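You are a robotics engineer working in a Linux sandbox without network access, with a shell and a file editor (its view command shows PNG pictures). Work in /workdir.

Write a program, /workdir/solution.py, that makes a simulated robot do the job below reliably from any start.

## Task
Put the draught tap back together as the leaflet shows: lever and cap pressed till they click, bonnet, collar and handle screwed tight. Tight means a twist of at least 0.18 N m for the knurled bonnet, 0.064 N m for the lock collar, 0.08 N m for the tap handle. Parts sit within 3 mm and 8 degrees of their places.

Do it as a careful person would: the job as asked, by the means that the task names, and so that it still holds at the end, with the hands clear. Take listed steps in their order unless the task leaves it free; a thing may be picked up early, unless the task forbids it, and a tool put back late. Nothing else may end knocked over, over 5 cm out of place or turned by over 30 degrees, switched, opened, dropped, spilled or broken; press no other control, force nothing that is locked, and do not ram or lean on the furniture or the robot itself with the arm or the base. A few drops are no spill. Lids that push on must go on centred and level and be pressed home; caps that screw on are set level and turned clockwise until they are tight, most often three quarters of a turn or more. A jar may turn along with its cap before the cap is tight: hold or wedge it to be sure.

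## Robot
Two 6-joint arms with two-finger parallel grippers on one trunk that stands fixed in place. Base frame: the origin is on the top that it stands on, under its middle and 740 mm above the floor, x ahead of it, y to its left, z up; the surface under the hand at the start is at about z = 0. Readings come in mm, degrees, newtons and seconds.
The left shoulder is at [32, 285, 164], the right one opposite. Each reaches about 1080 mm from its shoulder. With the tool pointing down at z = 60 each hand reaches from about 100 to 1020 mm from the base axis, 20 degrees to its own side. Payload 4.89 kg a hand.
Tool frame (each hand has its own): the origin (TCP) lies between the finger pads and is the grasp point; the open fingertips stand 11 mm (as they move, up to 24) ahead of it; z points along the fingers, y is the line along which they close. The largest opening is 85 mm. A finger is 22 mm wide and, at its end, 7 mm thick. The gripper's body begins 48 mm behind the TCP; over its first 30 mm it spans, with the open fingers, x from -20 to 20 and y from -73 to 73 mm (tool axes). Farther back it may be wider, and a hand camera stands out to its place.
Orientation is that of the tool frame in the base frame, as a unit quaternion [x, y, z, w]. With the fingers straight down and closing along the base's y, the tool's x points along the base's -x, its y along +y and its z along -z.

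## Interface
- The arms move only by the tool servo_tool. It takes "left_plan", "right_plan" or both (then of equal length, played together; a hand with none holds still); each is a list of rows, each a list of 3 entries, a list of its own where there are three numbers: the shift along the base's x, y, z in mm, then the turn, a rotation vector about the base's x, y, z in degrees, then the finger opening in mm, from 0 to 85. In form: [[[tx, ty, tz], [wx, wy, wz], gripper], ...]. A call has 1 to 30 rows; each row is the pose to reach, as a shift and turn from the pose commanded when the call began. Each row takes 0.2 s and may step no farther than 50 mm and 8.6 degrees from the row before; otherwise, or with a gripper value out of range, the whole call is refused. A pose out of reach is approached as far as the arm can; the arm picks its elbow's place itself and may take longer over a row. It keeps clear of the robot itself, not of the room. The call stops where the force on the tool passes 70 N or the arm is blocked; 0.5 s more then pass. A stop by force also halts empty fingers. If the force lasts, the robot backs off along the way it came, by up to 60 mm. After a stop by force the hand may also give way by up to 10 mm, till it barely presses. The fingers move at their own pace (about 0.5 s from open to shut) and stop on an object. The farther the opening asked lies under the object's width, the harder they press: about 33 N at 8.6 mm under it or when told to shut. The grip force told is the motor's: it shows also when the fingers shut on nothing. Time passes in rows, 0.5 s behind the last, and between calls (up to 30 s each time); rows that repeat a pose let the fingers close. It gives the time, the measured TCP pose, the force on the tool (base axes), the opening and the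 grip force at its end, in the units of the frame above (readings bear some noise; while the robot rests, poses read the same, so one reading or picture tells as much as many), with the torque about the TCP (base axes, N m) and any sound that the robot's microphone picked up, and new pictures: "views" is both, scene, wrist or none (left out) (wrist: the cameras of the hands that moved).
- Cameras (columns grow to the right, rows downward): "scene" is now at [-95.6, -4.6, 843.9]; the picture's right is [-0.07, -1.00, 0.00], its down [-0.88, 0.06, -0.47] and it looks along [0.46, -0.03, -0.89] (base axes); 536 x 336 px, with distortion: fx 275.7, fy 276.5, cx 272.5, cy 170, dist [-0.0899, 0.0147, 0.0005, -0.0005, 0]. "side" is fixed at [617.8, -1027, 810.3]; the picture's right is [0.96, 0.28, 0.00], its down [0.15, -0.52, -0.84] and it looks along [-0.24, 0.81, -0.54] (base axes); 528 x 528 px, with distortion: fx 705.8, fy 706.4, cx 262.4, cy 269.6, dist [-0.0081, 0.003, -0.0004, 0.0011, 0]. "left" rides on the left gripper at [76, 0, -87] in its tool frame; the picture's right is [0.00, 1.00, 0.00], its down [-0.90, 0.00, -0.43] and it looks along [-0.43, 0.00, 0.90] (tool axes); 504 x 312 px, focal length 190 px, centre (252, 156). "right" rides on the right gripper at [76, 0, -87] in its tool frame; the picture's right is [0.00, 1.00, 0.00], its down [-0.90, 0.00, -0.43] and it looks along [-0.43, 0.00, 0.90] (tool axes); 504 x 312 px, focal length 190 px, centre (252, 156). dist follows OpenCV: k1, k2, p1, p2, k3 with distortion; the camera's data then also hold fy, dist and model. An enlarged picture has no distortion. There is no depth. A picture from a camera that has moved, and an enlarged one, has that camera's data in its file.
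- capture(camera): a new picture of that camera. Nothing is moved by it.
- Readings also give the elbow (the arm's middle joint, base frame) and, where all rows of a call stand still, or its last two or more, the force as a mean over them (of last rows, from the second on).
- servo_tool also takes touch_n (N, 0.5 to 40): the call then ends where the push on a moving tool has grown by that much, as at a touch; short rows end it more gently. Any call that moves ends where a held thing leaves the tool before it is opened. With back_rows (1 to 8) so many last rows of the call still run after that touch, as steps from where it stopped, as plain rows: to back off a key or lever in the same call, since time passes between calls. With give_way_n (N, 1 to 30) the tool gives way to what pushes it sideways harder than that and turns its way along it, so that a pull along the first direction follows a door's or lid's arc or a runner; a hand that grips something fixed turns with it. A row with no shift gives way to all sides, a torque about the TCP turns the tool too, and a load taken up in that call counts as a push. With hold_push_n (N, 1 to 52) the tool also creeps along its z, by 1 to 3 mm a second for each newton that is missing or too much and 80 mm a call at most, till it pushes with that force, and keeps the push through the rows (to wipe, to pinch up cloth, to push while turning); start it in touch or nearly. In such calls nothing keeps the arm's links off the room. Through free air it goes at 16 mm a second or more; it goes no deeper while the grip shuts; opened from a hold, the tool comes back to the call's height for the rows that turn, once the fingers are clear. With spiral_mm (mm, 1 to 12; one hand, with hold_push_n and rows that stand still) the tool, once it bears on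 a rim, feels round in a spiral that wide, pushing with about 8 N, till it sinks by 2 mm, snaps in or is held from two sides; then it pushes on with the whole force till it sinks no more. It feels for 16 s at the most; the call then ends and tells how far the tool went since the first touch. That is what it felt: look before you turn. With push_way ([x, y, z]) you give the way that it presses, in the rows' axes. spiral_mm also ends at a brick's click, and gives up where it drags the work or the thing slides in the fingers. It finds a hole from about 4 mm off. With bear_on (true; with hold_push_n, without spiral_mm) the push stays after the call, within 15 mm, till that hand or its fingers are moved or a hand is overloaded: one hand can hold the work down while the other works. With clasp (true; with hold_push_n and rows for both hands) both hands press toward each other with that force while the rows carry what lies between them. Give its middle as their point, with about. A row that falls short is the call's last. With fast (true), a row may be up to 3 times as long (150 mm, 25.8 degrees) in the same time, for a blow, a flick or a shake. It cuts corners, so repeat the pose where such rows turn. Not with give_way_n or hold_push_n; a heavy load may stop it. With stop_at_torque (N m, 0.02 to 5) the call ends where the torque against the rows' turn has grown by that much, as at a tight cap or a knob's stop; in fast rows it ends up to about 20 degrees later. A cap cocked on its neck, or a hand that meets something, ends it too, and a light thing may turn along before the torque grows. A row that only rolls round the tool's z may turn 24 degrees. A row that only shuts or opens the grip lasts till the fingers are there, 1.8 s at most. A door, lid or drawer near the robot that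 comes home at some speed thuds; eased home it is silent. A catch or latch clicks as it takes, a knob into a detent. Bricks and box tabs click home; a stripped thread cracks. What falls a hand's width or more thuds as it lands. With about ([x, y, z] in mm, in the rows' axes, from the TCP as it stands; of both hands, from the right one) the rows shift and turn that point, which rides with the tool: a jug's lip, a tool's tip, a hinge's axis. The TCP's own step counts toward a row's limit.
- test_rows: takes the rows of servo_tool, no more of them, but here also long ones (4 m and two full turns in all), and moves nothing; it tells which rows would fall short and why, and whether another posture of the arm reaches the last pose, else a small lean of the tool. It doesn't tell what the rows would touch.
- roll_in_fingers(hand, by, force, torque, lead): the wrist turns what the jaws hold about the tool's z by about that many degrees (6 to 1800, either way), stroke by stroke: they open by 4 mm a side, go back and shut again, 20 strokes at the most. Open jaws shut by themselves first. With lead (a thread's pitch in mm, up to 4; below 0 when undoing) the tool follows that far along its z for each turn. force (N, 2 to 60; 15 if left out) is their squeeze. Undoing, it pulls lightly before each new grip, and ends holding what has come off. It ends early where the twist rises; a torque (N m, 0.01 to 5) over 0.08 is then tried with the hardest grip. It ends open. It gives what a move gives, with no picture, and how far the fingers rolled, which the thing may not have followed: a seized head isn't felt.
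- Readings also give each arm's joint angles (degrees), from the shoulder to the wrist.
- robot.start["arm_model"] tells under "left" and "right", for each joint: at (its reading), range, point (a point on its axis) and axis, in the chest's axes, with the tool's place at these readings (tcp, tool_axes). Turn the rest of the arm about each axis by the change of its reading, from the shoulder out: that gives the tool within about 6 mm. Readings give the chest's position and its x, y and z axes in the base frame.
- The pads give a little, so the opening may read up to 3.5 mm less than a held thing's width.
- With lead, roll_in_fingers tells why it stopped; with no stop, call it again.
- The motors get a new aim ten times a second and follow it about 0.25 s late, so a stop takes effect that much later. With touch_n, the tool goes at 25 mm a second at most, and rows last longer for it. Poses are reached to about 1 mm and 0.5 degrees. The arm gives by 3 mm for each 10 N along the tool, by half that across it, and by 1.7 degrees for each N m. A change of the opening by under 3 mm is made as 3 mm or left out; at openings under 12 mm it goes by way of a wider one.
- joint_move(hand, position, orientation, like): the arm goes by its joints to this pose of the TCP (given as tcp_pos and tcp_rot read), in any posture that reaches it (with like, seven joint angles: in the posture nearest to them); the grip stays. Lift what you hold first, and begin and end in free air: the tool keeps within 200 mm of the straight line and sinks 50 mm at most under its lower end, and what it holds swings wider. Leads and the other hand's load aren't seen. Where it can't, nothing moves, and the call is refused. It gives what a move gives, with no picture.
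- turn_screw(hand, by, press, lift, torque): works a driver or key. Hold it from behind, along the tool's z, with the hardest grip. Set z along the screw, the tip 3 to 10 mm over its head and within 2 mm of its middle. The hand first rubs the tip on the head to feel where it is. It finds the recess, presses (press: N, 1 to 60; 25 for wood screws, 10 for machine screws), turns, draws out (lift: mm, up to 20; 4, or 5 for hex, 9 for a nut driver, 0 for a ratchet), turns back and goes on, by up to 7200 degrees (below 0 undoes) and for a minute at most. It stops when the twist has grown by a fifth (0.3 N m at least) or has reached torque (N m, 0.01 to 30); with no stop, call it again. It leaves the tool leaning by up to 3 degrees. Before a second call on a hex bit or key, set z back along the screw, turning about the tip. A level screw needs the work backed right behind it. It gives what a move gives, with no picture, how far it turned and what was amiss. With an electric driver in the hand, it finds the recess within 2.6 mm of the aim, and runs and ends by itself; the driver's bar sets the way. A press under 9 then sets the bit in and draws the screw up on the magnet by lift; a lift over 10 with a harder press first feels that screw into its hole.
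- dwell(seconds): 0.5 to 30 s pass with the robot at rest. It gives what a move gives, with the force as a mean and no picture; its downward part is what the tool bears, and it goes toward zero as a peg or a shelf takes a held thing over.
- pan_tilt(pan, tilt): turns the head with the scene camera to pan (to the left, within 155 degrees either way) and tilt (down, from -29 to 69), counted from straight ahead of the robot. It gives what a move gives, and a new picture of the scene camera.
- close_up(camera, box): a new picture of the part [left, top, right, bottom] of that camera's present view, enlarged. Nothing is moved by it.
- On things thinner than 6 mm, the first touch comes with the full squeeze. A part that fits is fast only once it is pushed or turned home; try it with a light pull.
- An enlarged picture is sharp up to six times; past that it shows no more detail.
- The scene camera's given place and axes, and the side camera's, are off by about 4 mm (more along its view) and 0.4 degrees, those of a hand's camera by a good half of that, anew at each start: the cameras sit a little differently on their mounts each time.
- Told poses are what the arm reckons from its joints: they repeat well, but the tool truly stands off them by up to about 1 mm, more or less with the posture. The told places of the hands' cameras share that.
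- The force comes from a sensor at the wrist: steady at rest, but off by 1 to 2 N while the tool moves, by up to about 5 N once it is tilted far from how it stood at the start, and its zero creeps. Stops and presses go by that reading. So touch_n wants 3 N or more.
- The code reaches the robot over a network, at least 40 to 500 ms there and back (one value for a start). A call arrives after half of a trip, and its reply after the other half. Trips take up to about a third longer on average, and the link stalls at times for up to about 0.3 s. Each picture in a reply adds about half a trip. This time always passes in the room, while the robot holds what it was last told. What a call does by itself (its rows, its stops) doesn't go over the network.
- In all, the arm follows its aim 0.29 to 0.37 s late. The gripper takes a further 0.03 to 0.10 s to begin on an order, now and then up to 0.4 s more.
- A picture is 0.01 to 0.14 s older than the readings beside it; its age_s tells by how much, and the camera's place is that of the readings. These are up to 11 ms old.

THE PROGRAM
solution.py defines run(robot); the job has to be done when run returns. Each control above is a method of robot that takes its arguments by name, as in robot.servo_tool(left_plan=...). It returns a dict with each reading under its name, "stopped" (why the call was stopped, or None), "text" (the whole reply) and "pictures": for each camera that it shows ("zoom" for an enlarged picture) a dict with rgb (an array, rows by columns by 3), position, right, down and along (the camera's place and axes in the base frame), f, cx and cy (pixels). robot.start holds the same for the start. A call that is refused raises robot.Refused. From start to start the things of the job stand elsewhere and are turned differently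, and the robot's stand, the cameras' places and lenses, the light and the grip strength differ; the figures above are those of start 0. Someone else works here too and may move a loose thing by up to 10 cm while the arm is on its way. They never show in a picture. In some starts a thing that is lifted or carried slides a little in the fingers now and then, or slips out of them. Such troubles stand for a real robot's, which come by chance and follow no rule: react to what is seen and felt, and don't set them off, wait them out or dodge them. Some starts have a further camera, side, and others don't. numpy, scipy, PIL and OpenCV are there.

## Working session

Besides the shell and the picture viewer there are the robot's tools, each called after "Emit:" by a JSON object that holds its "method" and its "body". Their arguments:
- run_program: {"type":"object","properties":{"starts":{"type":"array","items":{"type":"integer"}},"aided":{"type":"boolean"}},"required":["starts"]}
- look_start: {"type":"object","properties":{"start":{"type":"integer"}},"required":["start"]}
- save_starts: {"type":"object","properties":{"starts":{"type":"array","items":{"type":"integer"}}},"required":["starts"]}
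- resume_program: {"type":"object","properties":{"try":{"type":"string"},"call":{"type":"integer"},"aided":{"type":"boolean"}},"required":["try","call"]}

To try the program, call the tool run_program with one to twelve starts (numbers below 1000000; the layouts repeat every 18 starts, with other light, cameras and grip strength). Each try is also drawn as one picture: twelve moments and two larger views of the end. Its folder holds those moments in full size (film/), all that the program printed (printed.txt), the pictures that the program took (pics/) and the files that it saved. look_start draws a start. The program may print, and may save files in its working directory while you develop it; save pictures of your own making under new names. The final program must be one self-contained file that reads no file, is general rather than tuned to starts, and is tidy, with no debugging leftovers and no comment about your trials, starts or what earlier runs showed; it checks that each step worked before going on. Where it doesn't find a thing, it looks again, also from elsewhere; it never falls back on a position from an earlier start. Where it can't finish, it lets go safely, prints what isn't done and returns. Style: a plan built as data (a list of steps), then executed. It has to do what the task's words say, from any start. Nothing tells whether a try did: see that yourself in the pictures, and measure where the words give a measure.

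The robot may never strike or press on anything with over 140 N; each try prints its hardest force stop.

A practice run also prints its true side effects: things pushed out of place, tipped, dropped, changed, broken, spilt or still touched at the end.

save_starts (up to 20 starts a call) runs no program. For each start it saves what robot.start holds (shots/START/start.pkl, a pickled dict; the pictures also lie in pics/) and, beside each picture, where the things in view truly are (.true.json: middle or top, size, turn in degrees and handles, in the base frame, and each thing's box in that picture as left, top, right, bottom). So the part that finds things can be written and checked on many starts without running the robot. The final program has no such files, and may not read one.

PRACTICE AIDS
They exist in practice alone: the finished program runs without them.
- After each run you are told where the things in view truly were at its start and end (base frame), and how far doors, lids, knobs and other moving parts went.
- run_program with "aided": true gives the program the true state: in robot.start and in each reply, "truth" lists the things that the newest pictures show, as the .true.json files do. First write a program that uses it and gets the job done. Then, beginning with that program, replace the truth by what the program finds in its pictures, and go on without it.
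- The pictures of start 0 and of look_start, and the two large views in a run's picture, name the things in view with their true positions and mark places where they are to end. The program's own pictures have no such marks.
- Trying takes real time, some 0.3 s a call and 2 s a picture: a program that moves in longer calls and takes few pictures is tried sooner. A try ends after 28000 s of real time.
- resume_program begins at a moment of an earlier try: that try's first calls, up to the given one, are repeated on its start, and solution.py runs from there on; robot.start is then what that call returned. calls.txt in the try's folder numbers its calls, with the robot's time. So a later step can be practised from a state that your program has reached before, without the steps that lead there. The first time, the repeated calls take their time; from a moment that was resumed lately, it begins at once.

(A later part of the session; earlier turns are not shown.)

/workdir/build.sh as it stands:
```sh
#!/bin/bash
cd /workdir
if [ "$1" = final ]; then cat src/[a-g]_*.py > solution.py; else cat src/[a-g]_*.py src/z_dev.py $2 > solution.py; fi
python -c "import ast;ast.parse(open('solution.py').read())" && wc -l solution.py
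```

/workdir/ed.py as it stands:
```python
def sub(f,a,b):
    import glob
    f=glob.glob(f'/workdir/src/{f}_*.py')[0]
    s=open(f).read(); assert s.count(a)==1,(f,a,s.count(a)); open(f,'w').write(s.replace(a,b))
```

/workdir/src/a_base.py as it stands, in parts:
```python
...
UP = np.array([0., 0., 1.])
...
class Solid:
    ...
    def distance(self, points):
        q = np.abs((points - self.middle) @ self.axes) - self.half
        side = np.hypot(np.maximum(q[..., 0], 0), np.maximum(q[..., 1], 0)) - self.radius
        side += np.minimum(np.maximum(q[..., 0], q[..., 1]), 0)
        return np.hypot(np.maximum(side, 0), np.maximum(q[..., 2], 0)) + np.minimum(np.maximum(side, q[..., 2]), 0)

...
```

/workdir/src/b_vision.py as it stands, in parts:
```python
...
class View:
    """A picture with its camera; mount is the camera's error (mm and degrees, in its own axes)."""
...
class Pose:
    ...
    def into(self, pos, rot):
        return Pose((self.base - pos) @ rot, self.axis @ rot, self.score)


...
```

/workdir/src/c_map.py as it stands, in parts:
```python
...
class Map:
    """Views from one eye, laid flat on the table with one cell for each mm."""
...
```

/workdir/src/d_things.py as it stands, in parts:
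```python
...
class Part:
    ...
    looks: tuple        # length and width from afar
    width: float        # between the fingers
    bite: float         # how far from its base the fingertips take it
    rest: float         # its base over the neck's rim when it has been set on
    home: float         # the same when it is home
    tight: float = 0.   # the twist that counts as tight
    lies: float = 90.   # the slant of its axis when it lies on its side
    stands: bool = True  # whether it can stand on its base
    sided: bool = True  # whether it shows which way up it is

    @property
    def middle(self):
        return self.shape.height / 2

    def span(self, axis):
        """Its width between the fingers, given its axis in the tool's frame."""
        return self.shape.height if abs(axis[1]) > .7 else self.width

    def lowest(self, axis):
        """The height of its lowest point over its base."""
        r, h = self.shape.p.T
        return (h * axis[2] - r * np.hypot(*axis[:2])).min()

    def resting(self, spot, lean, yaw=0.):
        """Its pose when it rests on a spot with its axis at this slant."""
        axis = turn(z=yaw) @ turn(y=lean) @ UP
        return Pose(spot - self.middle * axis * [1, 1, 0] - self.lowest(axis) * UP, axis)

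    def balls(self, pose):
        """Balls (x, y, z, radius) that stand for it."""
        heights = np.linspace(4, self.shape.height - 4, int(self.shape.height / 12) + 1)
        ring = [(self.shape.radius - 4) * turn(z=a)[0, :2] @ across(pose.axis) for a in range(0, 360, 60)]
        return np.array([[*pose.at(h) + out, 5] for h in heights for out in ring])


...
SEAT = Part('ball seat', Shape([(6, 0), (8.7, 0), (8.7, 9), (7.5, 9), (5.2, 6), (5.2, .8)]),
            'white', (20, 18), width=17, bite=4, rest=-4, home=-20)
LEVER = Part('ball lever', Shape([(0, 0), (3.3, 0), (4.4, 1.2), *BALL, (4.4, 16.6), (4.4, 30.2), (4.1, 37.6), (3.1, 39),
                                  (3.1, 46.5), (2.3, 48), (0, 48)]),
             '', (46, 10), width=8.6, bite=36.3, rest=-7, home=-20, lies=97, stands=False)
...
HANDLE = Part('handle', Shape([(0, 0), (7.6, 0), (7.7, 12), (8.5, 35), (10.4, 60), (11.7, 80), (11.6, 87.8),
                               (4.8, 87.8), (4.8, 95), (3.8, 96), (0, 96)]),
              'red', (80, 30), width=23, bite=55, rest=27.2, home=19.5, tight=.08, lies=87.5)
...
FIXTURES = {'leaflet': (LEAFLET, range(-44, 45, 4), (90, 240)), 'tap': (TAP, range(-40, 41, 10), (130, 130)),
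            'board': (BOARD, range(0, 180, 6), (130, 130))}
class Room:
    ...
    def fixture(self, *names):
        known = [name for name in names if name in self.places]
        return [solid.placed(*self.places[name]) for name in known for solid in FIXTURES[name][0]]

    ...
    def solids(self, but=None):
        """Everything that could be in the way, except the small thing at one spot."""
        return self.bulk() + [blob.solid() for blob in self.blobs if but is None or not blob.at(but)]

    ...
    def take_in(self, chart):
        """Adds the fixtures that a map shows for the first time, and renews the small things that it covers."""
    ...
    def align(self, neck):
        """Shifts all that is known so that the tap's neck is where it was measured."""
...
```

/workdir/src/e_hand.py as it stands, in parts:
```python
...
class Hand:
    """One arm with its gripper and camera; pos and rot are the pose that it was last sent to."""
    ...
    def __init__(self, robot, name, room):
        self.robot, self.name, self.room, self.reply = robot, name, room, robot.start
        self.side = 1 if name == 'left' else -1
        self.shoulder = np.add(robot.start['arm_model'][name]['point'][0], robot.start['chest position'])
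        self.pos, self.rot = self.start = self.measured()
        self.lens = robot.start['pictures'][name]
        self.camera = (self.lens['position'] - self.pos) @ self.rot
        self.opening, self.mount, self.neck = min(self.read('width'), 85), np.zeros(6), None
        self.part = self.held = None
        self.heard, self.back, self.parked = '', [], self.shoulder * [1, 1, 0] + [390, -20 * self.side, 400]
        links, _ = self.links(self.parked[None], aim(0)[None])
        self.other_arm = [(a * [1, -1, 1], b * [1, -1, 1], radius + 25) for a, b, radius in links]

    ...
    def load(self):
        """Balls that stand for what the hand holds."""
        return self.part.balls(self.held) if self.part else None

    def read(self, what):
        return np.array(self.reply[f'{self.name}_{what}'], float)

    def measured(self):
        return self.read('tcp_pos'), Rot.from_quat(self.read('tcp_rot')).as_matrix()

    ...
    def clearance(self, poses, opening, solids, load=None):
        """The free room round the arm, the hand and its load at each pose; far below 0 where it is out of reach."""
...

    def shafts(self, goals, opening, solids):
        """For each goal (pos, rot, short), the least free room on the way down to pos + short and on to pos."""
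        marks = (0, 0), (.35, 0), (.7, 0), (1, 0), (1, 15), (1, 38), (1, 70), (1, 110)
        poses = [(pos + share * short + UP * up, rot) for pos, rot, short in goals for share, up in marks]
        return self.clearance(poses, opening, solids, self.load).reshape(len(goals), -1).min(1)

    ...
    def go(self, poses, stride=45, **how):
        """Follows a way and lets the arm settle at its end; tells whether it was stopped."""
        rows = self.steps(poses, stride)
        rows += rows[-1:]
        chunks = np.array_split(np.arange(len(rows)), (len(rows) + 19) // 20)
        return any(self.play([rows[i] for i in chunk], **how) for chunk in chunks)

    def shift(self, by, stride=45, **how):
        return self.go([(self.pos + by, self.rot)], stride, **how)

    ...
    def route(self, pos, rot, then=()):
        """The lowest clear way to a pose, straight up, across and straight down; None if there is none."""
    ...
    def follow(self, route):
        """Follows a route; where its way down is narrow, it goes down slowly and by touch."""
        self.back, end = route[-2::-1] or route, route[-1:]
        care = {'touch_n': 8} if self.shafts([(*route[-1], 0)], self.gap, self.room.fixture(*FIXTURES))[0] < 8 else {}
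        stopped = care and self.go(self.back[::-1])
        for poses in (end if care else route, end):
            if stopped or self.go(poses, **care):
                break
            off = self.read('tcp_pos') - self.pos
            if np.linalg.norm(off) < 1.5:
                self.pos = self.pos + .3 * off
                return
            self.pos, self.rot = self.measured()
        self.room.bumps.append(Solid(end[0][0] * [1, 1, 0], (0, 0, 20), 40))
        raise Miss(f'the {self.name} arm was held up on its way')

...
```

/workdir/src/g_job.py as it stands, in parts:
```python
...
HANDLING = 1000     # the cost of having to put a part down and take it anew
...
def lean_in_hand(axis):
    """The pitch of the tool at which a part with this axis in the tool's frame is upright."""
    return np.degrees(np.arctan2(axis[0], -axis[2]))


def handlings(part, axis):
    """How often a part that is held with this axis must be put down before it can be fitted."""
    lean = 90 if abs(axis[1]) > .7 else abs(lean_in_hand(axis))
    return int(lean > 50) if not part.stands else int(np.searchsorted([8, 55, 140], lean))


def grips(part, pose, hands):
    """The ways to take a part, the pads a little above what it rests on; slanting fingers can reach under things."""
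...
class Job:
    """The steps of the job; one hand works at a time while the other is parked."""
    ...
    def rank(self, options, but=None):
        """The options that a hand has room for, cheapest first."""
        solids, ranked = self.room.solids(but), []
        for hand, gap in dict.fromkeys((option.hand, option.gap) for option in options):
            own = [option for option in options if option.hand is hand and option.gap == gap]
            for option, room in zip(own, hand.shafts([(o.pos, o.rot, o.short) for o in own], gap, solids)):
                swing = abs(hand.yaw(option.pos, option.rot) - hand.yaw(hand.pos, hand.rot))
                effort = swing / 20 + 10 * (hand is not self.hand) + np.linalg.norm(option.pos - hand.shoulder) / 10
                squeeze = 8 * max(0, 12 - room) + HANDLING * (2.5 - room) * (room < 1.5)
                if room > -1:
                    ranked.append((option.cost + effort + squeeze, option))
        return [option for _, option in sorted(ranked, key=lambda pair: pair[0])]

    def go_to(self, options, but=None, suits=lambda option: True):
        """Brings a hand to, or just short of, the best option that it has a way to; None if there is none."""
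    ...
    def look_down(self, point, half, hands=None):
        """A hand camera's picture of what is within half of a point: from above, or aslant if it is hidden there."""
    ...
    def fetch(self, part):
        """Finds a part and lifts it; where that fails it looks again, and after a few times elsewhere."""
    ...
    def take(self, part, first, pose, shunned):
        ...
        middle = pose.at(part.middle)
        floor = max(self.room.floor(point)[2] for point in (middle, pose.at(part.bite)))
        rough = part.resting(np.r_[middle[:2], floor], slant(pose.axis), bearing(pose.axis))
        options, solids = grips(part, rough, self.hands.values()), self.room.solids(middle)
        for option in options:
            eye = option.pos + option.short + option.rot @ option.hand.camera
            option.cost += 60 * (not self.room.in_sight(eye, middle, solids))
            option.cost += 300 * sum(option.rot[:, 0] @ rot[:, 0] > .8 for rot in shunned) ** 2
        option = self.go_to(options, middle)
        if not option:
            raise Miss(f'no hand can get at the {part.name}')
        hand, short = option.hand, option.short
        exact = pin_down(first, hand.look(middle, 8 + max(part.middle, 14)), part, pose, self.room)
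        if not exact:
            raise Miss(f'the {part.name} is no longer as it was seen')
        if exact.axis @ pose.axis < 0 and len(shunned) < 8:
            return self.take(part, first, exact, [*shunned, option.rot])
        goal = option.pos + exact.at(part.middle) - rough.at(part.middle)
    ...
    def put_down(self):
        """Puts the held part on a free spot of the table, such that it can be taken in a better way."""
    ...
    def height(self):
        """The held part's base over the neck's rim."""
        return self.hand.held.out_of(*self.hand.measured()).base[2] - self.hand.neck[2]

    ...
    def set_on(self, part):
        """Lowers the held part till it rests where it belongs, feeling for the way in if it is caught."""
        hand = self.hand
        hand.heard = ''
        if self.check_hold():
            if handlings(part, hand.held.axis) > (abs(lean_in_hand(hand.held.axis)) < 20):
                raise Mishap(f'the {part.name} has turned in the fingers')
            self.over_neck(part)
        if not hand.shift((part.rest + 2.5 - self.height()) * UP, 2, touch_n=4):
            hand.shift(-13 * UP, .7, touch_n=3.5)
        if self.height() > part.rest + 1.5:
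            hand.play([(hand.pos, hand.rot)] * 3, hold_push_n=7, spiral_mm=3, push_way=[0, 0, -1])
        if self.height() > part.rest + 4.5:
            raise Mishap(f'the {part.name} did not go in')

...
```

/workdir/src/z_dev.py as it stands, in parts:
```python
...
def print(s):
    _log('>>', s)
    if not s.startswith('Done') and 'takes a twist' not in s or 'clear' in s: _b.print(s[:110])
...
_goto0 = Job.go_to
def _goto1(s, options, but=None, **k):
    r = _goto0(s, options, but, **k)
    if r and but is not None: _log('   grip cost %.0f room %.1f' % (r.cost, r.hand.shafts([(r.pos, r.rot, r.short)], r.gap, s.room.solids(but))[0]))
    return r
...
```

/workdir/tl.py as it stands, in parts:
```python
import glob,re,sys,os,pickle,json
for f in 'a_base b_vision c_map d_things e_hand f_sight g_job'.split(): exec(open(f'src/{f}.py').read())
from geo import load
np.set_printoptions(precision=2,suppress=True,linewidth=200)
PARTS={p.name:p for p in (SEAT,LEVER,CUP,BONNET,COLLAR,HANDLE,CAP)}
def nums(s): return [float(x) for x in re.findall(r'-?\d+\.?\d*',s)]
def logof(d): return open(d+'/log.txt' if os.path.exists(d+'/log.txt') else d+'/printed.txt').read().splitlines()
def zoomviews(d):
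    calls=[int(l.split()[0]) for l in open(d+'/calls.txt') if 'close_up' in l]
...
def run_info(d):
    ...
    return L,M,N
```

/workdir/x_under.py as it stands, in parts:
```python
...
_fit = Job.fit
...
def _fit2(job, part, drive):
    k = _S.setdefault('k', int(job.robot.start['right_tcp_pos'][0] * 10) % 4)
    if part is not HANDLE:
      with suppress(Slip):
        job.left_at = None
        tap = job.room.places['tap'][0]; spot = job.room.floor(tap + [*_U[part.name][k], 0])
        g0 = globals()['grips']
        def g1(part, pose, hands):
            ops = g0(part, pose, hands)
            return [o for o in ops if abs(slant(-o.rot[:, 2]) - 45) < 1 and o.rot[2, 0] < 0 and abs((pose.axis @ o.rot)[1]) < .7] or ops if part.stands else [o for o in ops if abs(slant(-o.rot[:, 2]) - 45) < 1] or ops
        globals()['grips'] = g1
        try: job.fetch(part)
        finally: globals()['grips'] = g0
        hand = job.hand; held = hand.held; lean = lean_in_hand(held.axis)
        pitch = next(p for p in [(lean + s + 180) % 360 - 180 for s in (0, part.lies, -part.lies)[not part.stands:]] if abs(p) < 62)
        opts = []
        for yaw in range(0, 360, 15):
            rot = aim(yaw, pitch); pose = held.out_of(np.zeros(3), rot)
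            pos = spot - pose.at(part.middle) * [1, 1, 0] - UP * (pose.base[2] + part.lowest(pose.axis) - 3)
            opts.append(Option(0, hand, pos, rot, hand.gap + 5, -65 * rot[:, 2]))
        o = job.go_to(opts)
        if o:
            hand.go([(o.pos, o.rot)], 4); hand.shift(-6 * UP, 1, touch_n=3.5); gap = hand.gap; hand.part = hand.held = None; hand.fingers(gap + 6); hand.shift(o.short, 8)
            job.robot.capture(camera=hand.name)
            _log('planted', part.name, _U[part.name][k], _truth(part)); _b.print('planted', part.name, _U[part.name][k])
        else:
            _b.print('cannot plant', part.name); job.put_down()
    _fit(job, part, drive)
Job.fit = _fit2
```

Emit:
{"method": "run_program", "body": {"starts": [256,241,244,248,249,251], "aided": true}}

```text
start 256: the program ran to its end; ended at 354 s after 211 calls; force stops 0; side effects: none; picture: runs/065_start256/film.png
truly, at the start (base frame, mm): ball seat middle [409.0, -15.0, 5.0], turned 137.0 degrees; bearing cup middle [451.0, -60.0, 5.0], turned 111.0 degrees; ball lever middle [419.0, 155.0, 6.0], turned 123.0 degrees; knurled bonnet middle [131.0, 135.0, 9.0], turned 56.0 degrees; lock collar middle [318.0, 186.0, 5.0], turned 80.0 degrees; tap handle middle [409.0, -197.0, 58.0], turned -100.0 degrees; handle cap middle [223.0, 62.0, 10.0], turned -129.0 degrees; tap leaflet middle [609.0, 48.0, 133.0], turned -80.0 degrees; drying board middle [415.0, -163.0, 14.0], turned -100.0 degrees
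truly, at the end (base frame, mm): ball seat middle [409.0, -15.0, 5.0], turned 137.0 degrees; bearing cup middle [451.0, -60.0, 5.0], turned 111.0 degrees; ball lever middle [419.0, 155.0, 6.0], turned 123.0 degrees; knurled bonnet middle [131.0, 135.0, 9.0], turned 56.0 degrees; lock collar middle [318.0, 186.0, 5.0], turned 80.0 degrees; tap handle middle [409.0, -197.0, 58.0], turned -100.0 degrees; handle cap middle [223.0, 62.0, 10.0], turned -129.0 degrees
ball seat: no hand can get at the ball seat; looking again
ball seat: no hand can get at the ball seat; looking again
ball seat: no hand can get at the ball seat; looking again
ball seat: no hand can get at the ball seat; looking again
ball seat: no hand can get at the ball seat; looking again
ball seat: no hand can get at the ball seat; looking again
ball seat: no hand can get at the ball seat; looking again
ball seat: no hand can get at the ball seat; looking again
Stopped: the ball seat cannot be found within reach. Not done: drop in the ball seat; press in the ball lever;

start 241: the program ran to its end; ended at 218 s after 129 calls; force stops 0; side effects: none; picture: runs/065_start241/film.png
truly, at the start (base frame, mm): ball seat middle [390.0, 223.0, 5.0], turned 80.0 degrees; bearing cup middle [435.0, -30.0, 5.0], turned 120.0 degrees; ball lever middle [175.0, -119.0, 6.0], turned -102.0 degrees; knurled bonnet middle [188.0, 50.0, 9.0], turned 158.0 degrees; lock collar middle [482.0, -15.0, 5.0], turned 84.0 degrees; tap handle middle [417.0, -209.0, 58.0], turned -87.0 degrees; handle cap middle [304.0, -186.0, 10.0], turned 33.0 degrees; tap leaflet middle [637.0, 20.0, 133.0], turned -98.0 degrees; drying board middle [415.0, -174.0, 14.0], turned -87.0 degrees
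truly, at the end (base frame, mm): ball seat middle [325.0, 20.0, 104.0], turned 91.0 degrees; bearing cup middle [435.0, -30.0, 5.0], turned 120.0 degrees; ball lever middle [175.0, -119.0, 6.0], turned -102.0 degrees; knurled bonnet middle [188.0, 50.0, 9.0], turned 158.0 degrees; lock collar middle [482.0, -15.0, 5.0], turned 84.0 degrees; tap handle middle [417.0, -209.0, 58.0], turned -87.0 degrees; handle cap middle [304.0, -186.0, 10.0], turned 33.0 degrees
planted ball seat (6, -14)
Stopped: can't multiply sequence by non-int of type 'numpy.bool'. Not done: press in the ball lever; put on th

start 244: the program ran to its end; ended at 248 s after 145 calls; force stops 0; side effects: none; picture: runs/065_start244/film.png
truly, at the start (base frame, mm): ball seat middle [185.0, 97.0, 5.0], turned 29.0 degrees; bearing cup middle [236.0, 2.0, 5.0], turned 174.0 degrees; ball lever middle [357.0, 8.0, 6.0], turned -51.0 degrees; knurled bonnet middle [76.0, 230.0, 9.0], turned 130.0 degrees; lock collar middle [216.0, 315.0, 5.0], turned 55.0 degrees; tap handle middle [357.0, -122.0, 58.0], turned -85.0 degrees; handle cap middle [255.0, -214.0, 10.0], turned -61.0 degrees; tap leaflet middle [541.0, 234.0, 133.0], turned -106.0 degrees; drying board middle [354.0, -87.0, 14.0], turned -85.0 degrees
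truly, at the end (base frame, mm): ball seat middle [275.0, 120.0, 104.0], turned -173.0 degrees; bearing cup middle [236.0, 2.0, 5.0], turned 174.0 degrees; ball lever middle [357.0, 8.0, 6.0], turned -51.0 degrees; knurled bonnet middle [76.0, 230.0, 9.0], turned 130.0 degrees; lock collar middle [216.0, 315.0, 5.0], turned 55.0 degrees; tap handle middle [357.0, -122.0, 58.0], turned -85.0 degrees; handle cap middle [255.0, -214.0, 10.0], turned -61.0 degrees; tap leaflet middle [541.0, 234.0, 133.0], turned -106.0 degrees
planted ball seat (-12, 0)
ball seat: the fingers closed to 0 mm, not on the ball seat; looking again
Stopped: can't multiply sequence by non-int of type 'numpy.bool'. Not done: press in the ball lever; put on th

start 248: the program ran to its end; ended at 240 s after 136 calls; force stops 0; side effects: none; picture: runs/065_start248/film.png
truly, at the start (base frame, mm): ball seat middle [439.0, 30.0, 5.0], turned 138.0 degrees; bearing cup middle [354.0, -133.0, 5.0], turned 27.0 degrees; ball lever middle [344.0, -251.0, 16.0], turned -58.0 degrees; knurled bonnet middle [237.0, 2.0, 9.0], turned -139.0 degrees; lock collar middle [445.0, 91.0, 5.0], turned -139.0 degrees; tap handle middle [317.0, -282.0, 58.0], turned -100.0 degrees; handle cap middle [309.0, -133.0, 10.0], turned -163.0 degrees; tap leaflet middle [585.0, -9.0, 133.0], turned -92.0 degrees; drying board middle [323.0, -247.0, 14.0], turned -100.0 degrees
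truly, at the end (base frame, mm): ball seat middle [325.0, -30.0, 104.0], turned 86.0 degrees; bearing cup middle [354.0, -133.0, 5.0], turned 27.0 degrees; ball lever middle [344.0, -251.0, 16.0], turned -58.0 degrees; knurled bonnet middle [237.0, 2.0, 9.0], turned -139.0 degrees; lock collar middle [445.0, 91.0, 5.0], turned -139.0 degrees; tap handle middle [317.0, -282.0, 58.0], turned -100.0 degrees; handle cap middle [309.0, -133.0, 10.0], turned -163.0 degrees; drying board middle [323.0, -247.0, 14.0], turned -100.0 degrees
planted ball seat (-4, 8)
Stopped: can't multiply sequence by non-int of type 'numpy.bool'. Not done: press in the ball lever; put on th

start 249: the program ran to its end; ended at 149 s after 98 calls; force stops 0; side effects: none; picture: runs/065_start249/film.png
truly, at the start (base frame, mm): ball seat middle [370.0, 54.0, 5.0], turned -28.0 degrees; bearing cup middle [243.0, 68.0, 5.0], turned -21.0 degrees; ball lever middle [222.0, 132.0, 6.0], turned -152.0 degrees; knurled bonnet middle [47.0, 97.0, 9.0], turned -170.0 degrees; lock collar middle [372.0, 167.0, 5.0], turned 63.0 degrees; tap handle middle [290.0, -250.0, 58.0], turned -82.0 degrees; handle cap middle [140.0, -44.0, 10.0], turned -99.0 degrees; tap leaflet middle [537.0, 62.0, 133.0], turned -93.0 degrees
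truly, at the end (base frame, mm): ball seat middle [225.0, -30.0, 104.0], turned -64.0 degrees; bearing cup middle [243.0, 68.0, 5.0], turned -21.0 degrees; ball lever middle [222.0, 132.0, 6.0], turned -152.0 degrees; knurled bonnet middle [47.0, 97.0, 9.0], turned -170.0 degrees; lock collar middle [372.0, 167.0, 5.0], turned 63.0 degrees; tap handle middle [290.0, -250.0, 58.0], turned -82.0 degrees; handle cap middle [140.0, -44.0, 10.0], turned -99.0 degrees
cannot plant ball seat
Stopped: can't multiply sequence by non-int of type 'numpy.bool'. Not done: press in the ball lever; put on th

start 251: the program ran to its end; ended at 222 s after 124 calls; force stops 0; side effects: none; picture: runs/065_start251/film.png
truly, at the start (base frame, mm): ball seat middle [107.0, -2.0, 5.0], turned 156.0 degrees; bearing cup middle [390.0, -151.0, 5.0], turned -157.0 degrees; ball lever middle [475.0, -319.0, 6.0], turned -118.0 degrees; knurled bonnet middle [462.0, -86.0, 9.0], turned 11.0 degrees; lock collar middle [325.0, 22.0, 5.0], turned -34.0 degrees; tap handle middle [359.0, -368.0, 58.0], turned -62.0 degrees; handle cap middle [326.0, -195.0, 10.0], turned -103.0 degrees; tap leaflet middle [635.0, -61.0, 133.0], turned -90.0 degrees; drying board middle [343.0, -337.0, 14.0], turned -62.0 degrees
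truly, at the end (base frame, mm): ball seat middle [325.0, -80.0, 104.0], turned 138.0 degrees; bearing cup middle [390.0, -151.0, 5.0], turned -157.0 degrees; ball lever middle [475.0, -319.0, 6.0], turned -118.0 degrees; knurled bonnet middle [462.0, -86.0, 9.0], turned 11.0 degrees; lock collar middle [325.0, 22.0, 5.0], turned -34.0 degrees; tap handle middle [359.0, -368.0, 58.0], turned -62.0 degrees; handle cap middle [326.0, -195.0, 10.0], turned -103.0 degrees; drying board middle [343.0, -337.0, 14.0], turned -62.0 degrees
planted ball seat (-12, 0)
Stopped: can't multiply sequence by non-int of type 'numpy.bool'. Not done: press in the ball lever; put on th
```

```bash
cd /workdir && python - <<'EOF'
from ed import sub
sub('g', "        ways = [(.08, 30, 0)] + [(.6, 70, 150)] * (half < 60)\n", "        ways = [(.08, 30, 0), (.6, 70, 150)] if half < 60 else [(.08, 30, 0)]\n")
sub('g', "[(UP * over, 0)] + [(-65 * rot[:, 2], HANDLING)] * int(abs(pitch) > 20 and part is not HANDLE)", "[(UP * over, 0)] + [(-65 * rot[:, 2], HANDLING)] * (abs(pitch) > 20 and part is not HANDLE)")
EOF
grep -n "[])] \* (" src/[a-g]*.py | cut -c1-170
cat > t67.py <<'EOF'
exec(open("tl.py").read())
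import time
st=pickle.load(open('shots/201/start.pkl','rb'))
class R:
    start=st
    class Refused(Exception): pass
    def test_rows(s,**k): return {'text':''}
job=Job(R()); z=zoomviews('runs/063_start256'); c=sorted(z)
job.room.take_in(Map([View(load(z[k])) for k in c[:4]])); job.room.align(np.array([325,20,118.8]))
Hand.follow=lambda s,r: None; Hand.look=lambda s,p,h: 'view'
for part in PARTS.values():
    for lean in (0,part.lies,180)[not part.stands:]:
        t=time.time(); mid=np.array([408.7,-15.3,4.5]) if part is SEAT else np.array([250,-100,5.])
        ops=grips(part,part.resting(mid*[1,1,0],lean,0),job.hands.values()); o=job.go_to(ops,mid)
        print(part.name,lean,len(ops),o and (round(o.cost),o.short.round(),round(o.hand.shafts([(o.pos,o.rot,o.short)],o.gap,job.room.solids(mid))[0],1)),job.look_down(mid,28+max(part.middle,15)),'%.1fs'%(time.time()-t))
EOF
python t67.py
python - <<'EOF'
s=open('/workdir/x_under.py').read()
s=s.replace("            ops = g0(part, pose, hands)\n","            ops = g0(part, pose, hands)\n            if job.room.fixture('tap')[0].distance(pose.base) < 25: return ops\n")
s=s.replace("lean = lean_in_hand(held.axis)\n","lean = lean_in_hand(held.axis) if abs(held.axis[1]) < .7 else 97\n")
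open('/workdir/x_under.py','w').write(s)
EOF
./build.sh dev x_under.py
```

```text
src/b_vision.py:69:        offset = self.normal[:, 1] * (e[2] - self.p[:, 1]) - self.normal[:, 0] * self.p[:, 0]
src/b_vision.py:105:        gx, gy = cv2.Sobel(log, -1, 1, 0) * (blur / res / 8), cv2.Sobel(log, -1, 0, 1) * (blur / res / 8)
src/b_vision.py:124:                share = np.abs((1 - dx - part[:, 0]) * (1 - dy - part[:, 1]))
src/b_vision.py:157:    strength = slope / (slope + .06) * ((slope >= np.roll(slope, 1, 1)) & (slope > np.roll(slope, -1, 1)))
src/b_vision.py:158:    best = (strength * np.exp(-(s / reach) ** 2) * (np.abs(s) < reach)).argmax(1)
src/c_map.py:37:        return t.get(part.tint, chrome) / (1 + off @ off) * (.5 if self.cut and self.length < .7 * part.looks[0] else 1)
src/f_sight.py:70:        view.veils = [Solid(middle + y * rot[:, 1] * (part.width / 2 + 4), (40, 4.9, 60), axes=rot) for y in (1, -1)]
src/g_job.py:70:            entries = [(UP * over, 0)] + [(-65 * rot[:, 2], HANDLING)] * (abs(pitch) > 20 and part is not HANDLE)
src/g_job.py:94:                squeeze = 8 * max(0, 12 - room) + HANDLING * (2.5 - room) * (room < 1.5)
ball seat 0 2400 (1116, array([ 0.,  0., 17.]), np.float64(1.5)) view 2.3s
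ball seat 90.0 192 (2039, array([ 0.,  0., 29.]), np.float64(4.3)) view 0.3s
ball seat 180 1248 (2231, array([ 0.,  0., 29.]), np.float64(1.5)) view 0.9s
ball lever 97 416 (61, array([ 0.,  0., 27.]), np.float64(18.4)) view 0.5s
ball lever 180 0 None view 0.2s
bearing cup 0 2400 (17, array([ 0.,  0., 16.]), np.float64(45.1)) view 2.1s
bearing cup 90.0 192 (1062, array([ 0.,  0., 29.]), np.float64(29.6)) view 0.4s
bearing cup 180 1248 (2062, array([ 0.,  0., 29.]), np.float64(16.7)) view 1.1s
bonnet 0 2400 (30, array([ 0.,  0., 28.]), np.float64(42.8)) view 2.3s
bonnet 90.0 192 (1075, array([ 0.,  0., 42.]), np.float64(29.5)) view 0.4s
bonnet 180 1248 (2075, array([ 0.,  0., 42.]), np.float64(16.1)) view 1.3s
lock collar 0 2400 (20, array([ 0.,  0., 19.]), np.float64(42.6)) view 2.3s
lock collar 90.0 192 (1065, array([ 0.,  0., 32.]), np.float64(29.6)) view 0.4s
lock collar 180 1248 (2065, array([ 0.,  0., 32.]), np.float64(16.5)) view 1.0s
handle 0 1632 (23, array([ 0.,  0., 53.]), np.float64(63.3)) view 1.3s
handle 87.5 256 (1068, array([ 0.,  0., 35.]), np.float64(29.6)) view 0.3s
handle 180 864 (2068, array([ 0.,  0., 35.]), np.float64(41.7)) view 0.8s
cap 0 2400 (24, array([ 0.,  0., 27.]), np.float64(44.6)) view 2.3s
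cap 90.0 192 (1069, array([ 0.,  0., 36.]), np.float64(29.5)) view 0.4s
cap 180 1248 (2069, array([ 0.,  0., 36.]), np.float64(16.4)) view 1.1s
1620 solution.py
```

Emit:
{"method": "run_program", "body": {"starts": [256,241,244,248], "aided": true}}

```text
start 256: the program ran to its end; ended at 1135 s after 564 calls; force stops 0; side effects: none; picture: runs/066_start256/film.png
truly, at the start (base frame, mm): ball seat middle [409.0, -15.0, 5.0], turned 137.0 degrees; bearing cup middle [451.0, -60.0, 5.0], turned 111.0 degrees; ball lever middle [419.0, 155.0, 6.0], turned 123.0 degrees; knurled bonnet middle [131.0, 135.0, 9.0], turned 56.0 degrees; lock collar middle [318.0, 186.0, 5.0], turned 80.0 degrees; tap handle middle [409.0, -197.0, 58.0], turned -100.0 degrees; handle cap middle [223.0, 62.0, 10.0], turned -129.0 degrees; tap leaflet middle [609.0, 48.0, 133.0], turned -80.0 degrees; drying board middle [415.0, -163.0, 14.0], turned -100.0 degrees
truly, at the end (base frame, mm): ball seat middle [325.0, 20.0, 103.0], turned -120.0 degrees; bearing cup middle [325.0, 20.0, 119.0], turned 83.0 degrees; ball lever middle [325.0, 20.0, 122.0], turned 54.0 degrees; knurled bonnet middle [325.0, 20.0, 118.0], turned -78.0 degrees; lock collar middle [325.0, 20.0, 134.0], turned -157.0 degrees; tap handle middle [325.0, 20.0, 186.0], turned 19.0 degrees; handle cap middle [325.0, 20.0, 236.0], turned -140.0 degrees
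planted ball seat (-4, 8)
cannot plant ball lever
planted bearing cup (8, 16)
planted bonnet (2, -12)
bonnet: the bonnet is no longer as it was seen; looking again
planted lock collar (-10, -4)
cannot plant cap
Done: move the hands clear.

start 241: the program ran to its end; ended at 567 s after 338 calls; force stops 8, the hardest at 81 N; side effects: tap stand is still touched; picture: runs/066_start241/film.png
truly, at the start (base frame, mm): ball seat middle [390.0, 223.0, 5.0], turned 80.0 degrees; bearing cup middle [435.0, -30.0, 5.0], turned 120.0 degrees; ball lever middle [175.0, -119.0, 6.0], turned -102.0 degrees; knurled bonnet middle [188.0, 50.0, 9.0], turned 158.0 degrees; lock collar middle [482.0, -15.0, 5.0], turned 84.0 degrees; tap handle middle [417.0, -209.0, 58.0], turned -87.0 degrees; handle cap middle [304.0, -186.0, 10.0], turned 33.0 degrees; tap leaflet middle [637.0, 20.0, 133.0], turned -98.0 degrees; drying board middle [415.0, -174.0, 14.0], turned -87.0 degrees
truly, at the end (base frame, mm): ball seat middle [325.0, 20.0, 103.0], turned -4.0 degrees; bearing cup middle [325.0, 20.0, 120.0], turned -107.0 degrees; ball lever middle [325.0, 20.0, 123.0], turned -17.0 degrees; knurled bonnet middle [314.0, 19.0, 17.0], turned -178.0 degrees; lock collar middle [482.0, -15.0, 5.0], turned 84.0 degrees; tap handle middle [417.0, -209.0, 58.0], turned -87.0 degrees; handle cap middle [304.0, -186.0, 10.0], turned 33.0 degrees; drying board middle [415.0, -174.0, 14.0], turned -87.0 degrees; tap leaflet middle [637.0, 20.0, 133.0], turned -98.0 degrees
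planted ball seat (6, -14)
cannot plant ball lever
ball lever: it slipped out of the fingers; looking for it
planted bonnet (-8, 4)
bonnet: the bonnet is no longer as it was seen; looking again
bonnet: the right arm was held up on its way; trying again
bonnet: the right arm was held up on its way; trying again
bonnet: the right arm was held up on its way; trying again
Stopped: the right arm was held up on its way. Not done: screw on the bonnet; screw on the lock collar; screw

start 244: the program ran to its end; ended at 477 s after 321 calls; force stops 0; side effects: none; picture: runs/066_start244/film.png
truly, at the start (base frame, mm): ball seat middle [185.0, 97.0, 5.0], turned 29.0 degrees; bearing cup middle [236.0, 2.0, 5.0], turned 174.0 degrees; ball lever middle [357.0, 8.0, 6.0], turned -51.0 degrees; knurled bonnet middle [76.0, 230.0, 9.0], turned 130.0 degrees; lock collar middle [216.0, 315.0, 5.0], turned 55.0 degrees; tap handle middle [357.0, -122.0, 58.0], turned -85.0 degrees; handle cap middle [255.0, -214.0, 10.0], turned -61.0 degrees; tap leaflet middle [541.0, 234.0, 133.0], turned -106.0 degrees; drying board middle [354.0, -87.0, 14.0], turned -85.0 degrees
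truly, at the end (base frame, mm): ball seat middle [275.0, 120.0, 104.0], turned 71.0 degrees; bearing cup middle [236.0, 2.0, 5.0], turned 174.0 degrees; ball lever middle [357.0, 8.0, 6.0], turned -51.0 degrees; knurled bonnet middle [76.0, 230.0, 9.0], turned 130.0 degrees; lock collar middle [216.0, 315.0, 5.0], turned 55.0 degrees; tap handle middle [357.0, -122.0, 58.0], turned -85.0 degrees; handle cap middle [255.0, -214.0, 10.0], turned -61.0 degrees; tap leaflet middle [541.0, 234.0, 133.0], turned -106.0 degrees
planted ball seat (-12, 0)
ball seat: the fingers closed to 0 mm, not on the ball seat; looking again
ball lever: no hand can get at the ball lever; looking again
ball lever: no hand can get at the ball lever; looking again
ball lever: no hand can get at the ball lever; looking again
ball lever: no hand can get at the ball lever; looking again
Stopped: the ball lever cannot be found within reach. Not done: press in the ball lever; put on the bearing cu

start 248: the program ran to its end; ended at 466 s after 274 calls; force stops 0; side effects: none; picture: runs/066_start248/film.png
truly, at the start (base frame, mm): ball seat middle [439.0, 30.0, 5.0], turned 138.0 degrees; bearing cup middle [354.0, -133.0, 5.0], turned 27.0 degrees; ball lever middle [344.0, -251.0, 16.0], turned -58.0 degrees; knurled bonnet middle [237.0, 2.0, 9.0], turned -139.0 degrees; lock collar middle [445.0, 91.0, 5.0], turned -139.0 degrees; tap handle middle [317.0, -282.0, 58.0], turned -100.0 degrees; handle cap middle [309.0, -133.0, 10.0], turned -163.0 degrees; tap leaflet middle [585.0, -9.0, 133.0], turned -92.0 degrees; drying board middle [323.0, -247.0, 14.0], turned -100.0 degrees
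truly, at the end (base frame, mm): ball seat middle [325.0, -30.0, 119.0], turned 82.0 degrees; bearing cup middle [354.0, -133.0, 5.0], turned 27.0 degrees; ball lever middle [344.0, -251.0, 16.0], turned -58.0 degrees; knurled bonnet middle [237.0, 2.0, 9.0], turned -139.0 degrees; lock collar middle [445.0, 91.0, 5.0], turned -139.0 degrees; tap handle middle [317.0, -282.0, 58.0], turned -100.0 degrees; handle cap middle [309.0, -133.0, 10.0], turned -163.0 degrees; drying board middle [323.0, -247.0, 14.0], turned -100.0 degrees
planted ball seat (-4, 8)
Stopped: the ball seat cannot be found within reach. Not done: drop in the ball seat; press in the ball lever;
```

```bash
cd /workdir && grep -n "planted bonnet" runs/066_start241/log.txt | cut -c1-20; sed -n '/planted bonnet/,$p' runs/066_start241/log.txt | cut -c1-175 | head -24; echo; sed -n '/on_tap seat/,$p' runs/066_start244/log.txt | cut -c1-150 | head -8; echo; sed -n '/put down/,$p' runs/066_start248/log.txt | cut -c1-150 | head -16
```

```text
92:[272 t465] plante
[272 t465] planted bonnet (-8, 4) (array([317.,  24.,  17.]), 0, -172.0)
[276 t472] pick_out bonnet [485.88  -6.54  -0.4 ] 28 None
[283 t489] pick_out bonnet [ 419.08 -175.75    9.6 ] 62 mid [ 413.94 -145.31   18.1 ] slant 0.2 yaw 57 score 0.21
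[283 t489] pick_out cap [ 413.94 -145.31    9.06] 8 None
[285 t497]    grip cost 90 room 2.4
[286 t497] pin_down None
[286 t497] >> bonnet: the bonnet is no longer as it was seen; looking again
[289 t500] pick_out bonnet [ 413.94 -145.31    9.6 ] 28 None
[292 t503] pick_out bonnet [ 413.94 -145.31    9.6 ] 28 None
[295 t508] scan [ 413.94 -145.31   18.1 ] 6
[298 t511] pick_out bonnet [477.8 -20.2  -0.4] 28 None
[301 t515] scan [477.8 -20.2   9. ] 6
[304 t517] scan [485.88  -6.54   9.  ] 6
[307 t521] pick_out bonnet [348.58  20.25   7.6 ] 62 None
[310 t525] scan [435.08  20.25   0.  ] 6
[314 t534] pick_out bonnet [325.08  20.25   7.6 ] 35 mid [317.43  26.22  15.53] slant 1.2 yaw -101 score 0.50
[316 t540]    grip cost 2075 room 2.8
[317 t540] pin_down mid [317.    24.67  16.57] slant 0.0 yaw -166 score 0.56
[322 t552] took right yaw 15 lean -45 [ 9.75 -0.   26.28] F [ 29.5  25.6 -27.8] Tz 0.02 w 15.3 gf 41.4
[324 t554]    ! servo_tool stopped in row 2 (right hand): the force on the tool passed its limit at 76 N (the readings are from after the stop); the commanded pose is now the 
[324 t554] >> bonnet: the right arm was held up on its way; trying again
[326 t556]    ! servo_tool stopped in row 3 (right hand): the force on the tool passed its limit at 70 N (the readings are from after the stop); the commanded pose is now the 
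[326 t556] >> bonnet: the right arm was held up on its way; trying again
[328 t557]    ! servo_tool stopped in row 3 (right hand): the force on the tool passed its limit at 81 N (the readings are from after the stop); the commanded pose is now the 

[139 t222] on_tap seat -20 (array([275., 120., 104.]), 0, 71.0)
[139 t222] >> Done: drop in the ball seat.
[142 t226] pick_out ball lever [357.58  12.08  -0.2 ] 28 mid [356.73   9.93   4.52] slant 97.3 yaw -117 score 0.51
[142 t226] >> ball lever: no hand can get at the ball lever; looking again
[145 t230] pick_out ball lever [356.73   9.93  -0.2 ] 28 mid [356.91  10.05   4.66] slant 97.6 yaw -117 score 0.50
[145 t230] >> ball lever: no hand can get at the ball lever; looking again
[148 t233] pick_out ball lever [356.91  10.05  -0.2 ] 28 mid [356.87   9.71   4.45] slant 97.4 yaw -117 score 0.49
[148 t233] >> ball lever: no hand can get at the ball lever; looking again

[114 t204] put down [306.2 169.9  56.1]
[117 t208] pick_out ball seat [300.26 159.83  -0.5 ] 28 mid [299.28 159.59   5.17] slant 0.3 yaw -72 score 0.78
[119 t214]    grip cost 17 room 44.1
[120 t214] pin_down mid [299.11 159.62   3.75] slant 0.0 yaw -67 score 0.73
[124 t220] took left yaw 105 lean -0 [ 0.03  0.   27.55] F [-0.1  0.  -0.9] Tz -0.01 w 17.3 gf 32.1
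[127 t224] in_fingers shift [-0.01 -0.   -3.  ] lean 0.0 score 0.45
[127 t224]    true-est [ 0.2  -0.14 -0.55] tilt 1
[128 t227]   push 4 True h -0.25  F [ 0.1 -0.5  0.7] Tz 0.01 w 16.7 gf 31.9
[129 t234]    ! servo_tool stopped in row 3 (left hand): it sank and bears again, or is held from two sides; the commanded pose is now the measured on
[129 t234] set on 0.05 (rest -4.0) off [ 1.44 -2.56] F [-0.8 -0.8  0.9] Tz 0.00 w 16.7 gf 31.7
[134 t239] on_tap seat None (array([325., -30., 119.]), 34, 82.0)
[137 t243] pick_out ball seat [300.26 159.83  -0.5 ] 28 None
[144 t257] pick_out ball seat [ 322.73 -248.33    9.5 ] 62 None
[150 t269] scan [300.26 159.83   5.03] 6
[153 t275] pick_out ball seat [348.23 -30.33   7.5 ] 62 mid [304.14 -53.63  24.57] slant 104.3 yaw -0 score 0.44
[156 t279] scan [434.73 -30.33   0.  ] 6
```

```bash
cd /workdir && python - <<'EOF'
import glob,re,collections,numpy as np
D=collections.defaultdict(list)
for f in sorted(glob.glob('runs/0[4-6]*/log.txt')):
    L=open(f).read().splitlines()
    for i,l in enumerate(L):
        m=re.search(r'set on (-?[\d.]+) \(rest (-?[\d.]+)\) off \[(.*?)\]',l)
        if m: D[float(m[2])].append((float(m[1])-float(m[2]),np.hypot(*map(float,m[3].split())),'sank' in L[i-1] or 'spiral' in L[i-1],f[5:17]))
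for r,v in sorted(D.items()):
    a=np.array([x[0] for x in v]); print(r,len(v),np.percentile(a,[0,5,50,95]).round(1),'top:',[(round(x[0],1),round(float(x[1]),1),int(x[2]),x[3]) for x in sorted(v)[-5:]])
EOF
```

```text
-7.0 113 [-10.8  -8.2  -1.2  -0.4] top: [(-0.1, 0.8, 0, '049_start98/'), (-0.0, 0.7, 0, '047_start101'), (0.2, 0.3, 0, '047_start100'), (0.4, 0.6, 0, '044_start64/'), (0.5, 0.6, 0, '048_start112')]
-4.0 123 [-3.8 -0.6  0.3  1.3] top: [(1.4, 0.3, 0, '045_start55/'), (1.5, 0.0, 0, '048_start65/'), (1.5, 0.3, 0, '061_start246'), (1.8, 1.1, 1, '041_start74/'), (4.0, 2.9, 1, '066_start248')]
-3.0 86 [-1.6 -1.1 -0.3  0.7] top: [(0.7, 0.0, 0, '049_start68/'), (0.9, 0.2, 0, '046_start92/'), (0.9, 0.8, 0, '049_start106'), (1.2, 0.2, 0, '044_start54/'), (1.4, 0.7, 0, '057_start220')]
-2.5 83 [-2.3 -1.5 -0.6  0.5] top: [(0.5, 0.3, 0, '057_start220'), (0.6, 0.2, 0, '060_start234'), (0.6, 0.4, 0, '061_start241'), (1.0, 0.4, 0, '061_start242'), (3.2, 0.2, 1, '060_start233')]
16.8 104 [-10.8  -9.4  -0.7   0.6] top: [(0.9, 0.9, 0, '061_start245'), (0.9, 0.7, 0, '060_start231'), (1.2, 0.7, 0, '060_start230'), (1.3, 0.8, 0, '047_start104'), (1.4, 0.6, 1, '045_start64/')]
27.2 75 [-3.3 -2.  -1.1 -0.2] top: [(-0.2, 0.3, 0, '041_start74/'), (-0.2, 0.4, 0, '047_start101'), (-0.1, 0.1, 0, '046_start97/'), (0.1, 0.5, 0, '047_start107'), (3.7, 2.2, 1, '061_start229')]
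109.5 75 [-2.1 -1.7 -0.9 -0.1] top: [(-0.1, 0.4, 0, '046_start93/'), (-0.1, 0.5, 0, '048_start112'), (-0.1, 0.3, 0, '048_start65/'), (-0.0, 0.1, 0, '048_start109'), (0.2, 0.2, 0, '047_start57/')]
```

```bash
cd /workdir && python - <<'EOF'
from ed import sub
sub('d', "    sided: bool = True  # whether it shows which way up it is\n", "    sided: bool = True  # whether it shows which way up it is\n    leeway: float = 4.5  # how far over its rest it may stay when it has been set on\n")
sub('d', "width=17, bite=4, rest=-4, home=-20)", "width=17, bite=4, rest=-4, home=-20, leeway=2.3)")
sub('g', "if self.height() > part.rest + 4.5:", "if self.height() > part.rest + part.leeway:")
sub('e', "    def shafts(self, goals, opening, solids):", "    def shafts(self, goals, opening, solids, load):")
sub('e', "return self.clearance(poses, opening, solids, self.load).reshape", "return self.clearance(poses, opening, solids, load).reshape")
sub('e', '''        """Follows a route; where its way down is narrow, it goes down slowly and by touch."""
        self.back, end = route[-2::-1] or route, route[-1:]
        care = {'touch_n': 8} if self.shafts([(*route[-1], 0)], self.gap, self.room.fixture(*FIXTURES))[0] < 8 else {}
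        stopped = care and self.go(self.back[::-1])
        for poses in (end if care else route, end):
            if stopped or self.go(poses, **care):
                break
            off = self.read('tcp_pos') - self.pos
            if np.linalg.norm(off) < 1.5:
                self.pos = self.pos + .3 * off
                return
            self.pos, self.rot = self.measured()
''', '''        """Follows a route: slowly and by touch where its way down is narrow, or if the last one was blocked."""
        self.back, end = route[-2::-1] or route, route[-1:]
        narrow = self.shafts([(*route[-1], 0)], self.gap, self.room.fixture(*FIXTURES), self.load)[0] < 8
        stopped = narrow and self.go(self.back[::-1], **self.care)
        for poses in (end if narrow else route, end):
            if stopped or self.go(poses, **({'touch_n': 8} if narrow else self.care)):
                break
            off = self.read('tcp_pos') - self.pos
            if np.linalg.norm(off) < 1.5:
                self.pos, self.care = self.pos + .3 * off, {}
                return
            self.pos, self.rot = self.measured()
        self.care = {'touch_n': 15}
''')
sub('e', "        self.heard, self.back, self.parked = '', [], self.shoulder * [1, 1, 0] + [390, -20 * self.side, 400]\n", "        self.heard, self.back, self.care = '', [], {}\n        self.parked = self.shoulder * [1, 1, 0] + [390, -20 * self.side, 400]\n")
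sub('g', "hand.shafts([(o.pos, o.rot, o.short) for o in own], gap, solids)):", "hand.shafts([(o.pos, o.rot, o.short) for o in own], gap, solids, hand.load)):")
sub('g', '''        option = self.go_to(options, middle)
''', '''
        def comes_out(grip):
            goal, load = (grip.pos + grip.short / 2, grip.rot, grip.short / 2), rough.into(grip.pos, grip.rot)
            return grip.hand.shafts([goal], grip.gap, self.room.fixture('tap')[2:], part.balls(load))[0] > -1.5

        option = self.go_to(options, middle, comes_out)
''')
s=open('/workdir/src/z_dev.py').read()
s=s.replace("def _goto1(s, options, but=None, **k):\n    r = _goto0(s, options, but, **k)","def _goto1(s, options, but=None, *a, **k):\n    r = _goto0(s, options, but, *a, **k)").replace("r.gap, s.room.solids(but))[0]","r.gap, s.room.solids(but), None)[0]")
open('/workdir/src/z_dev.py','w').write(s)
s=open('/workdir/x_under.py').read()
s=s.replace("part.lowest(pose.axis) - 3)","part.lowest(pose.axis) - (3 if part.stands else 7))").replace("hand.shift(-6 * UP, 1","hand.shift(-10 * UP, 1")
s=s.replace("            if job.room.fixture('tap')[0].distance(pose.base) < 25: return ops\n","            if job.room.fixture('tap')[0].distance(pose.base) < 25 or part is LEVER: return ops\n")
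s=s.replace("        hand = job.hand; held","        while part is LEVER and handlings(part, job.hand.held.axis): job.put_down(); job.fetch(part)\n        job.left_at = None; job.left_way = 0 * UP\n        hand = job.hand; held")
s=s.replace("            job.robot.capture(camera=hand.name)\n","            job.robot.capture(camera=hand.name); job.left_at = tap.copy(); job._la = tap.copy()\n")
s=s.replace("    _fit(job, part, drive)\nJob.fit","    _fit(job, part, drive)\n_spots = Job.spots\ndef _sp(job, part):\n    if getattr(job, '_la', None) is not None: job.left_at, job._la = job._la, None\n    return _spots(job, part)\nJob.spots = _sp\nJob.fit")
open('/workdir/x_under.py','w').write(s)
EOF
sed -i 's/job.room.solids(mid))\[0\],1)),job/job.room.solids(mid),None)[0],1)),job/' t67.py; python t67.py | head -4; ./build.sh dev x_under.py; awk 'length>120' src/[a-g]*.py
```

```text
ball seat 0 2400 (1116, array([ 0.,  0., 17.]), np.float64(1.5)) view 1.9s
ball seat 90.0 192 (2039, array([ 0.,  0., 29.]), np.float64(4.3)) view 0.3s
ball seat 180 1248 (2231, array([ 0.,  0., 29.]), np.float64(1.5)) view 1.0s
ball lever 97 416 (61, array([ 0.,  0., 27.]), np.float64(18.4)) view 0.5s
1635 solution.py
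```

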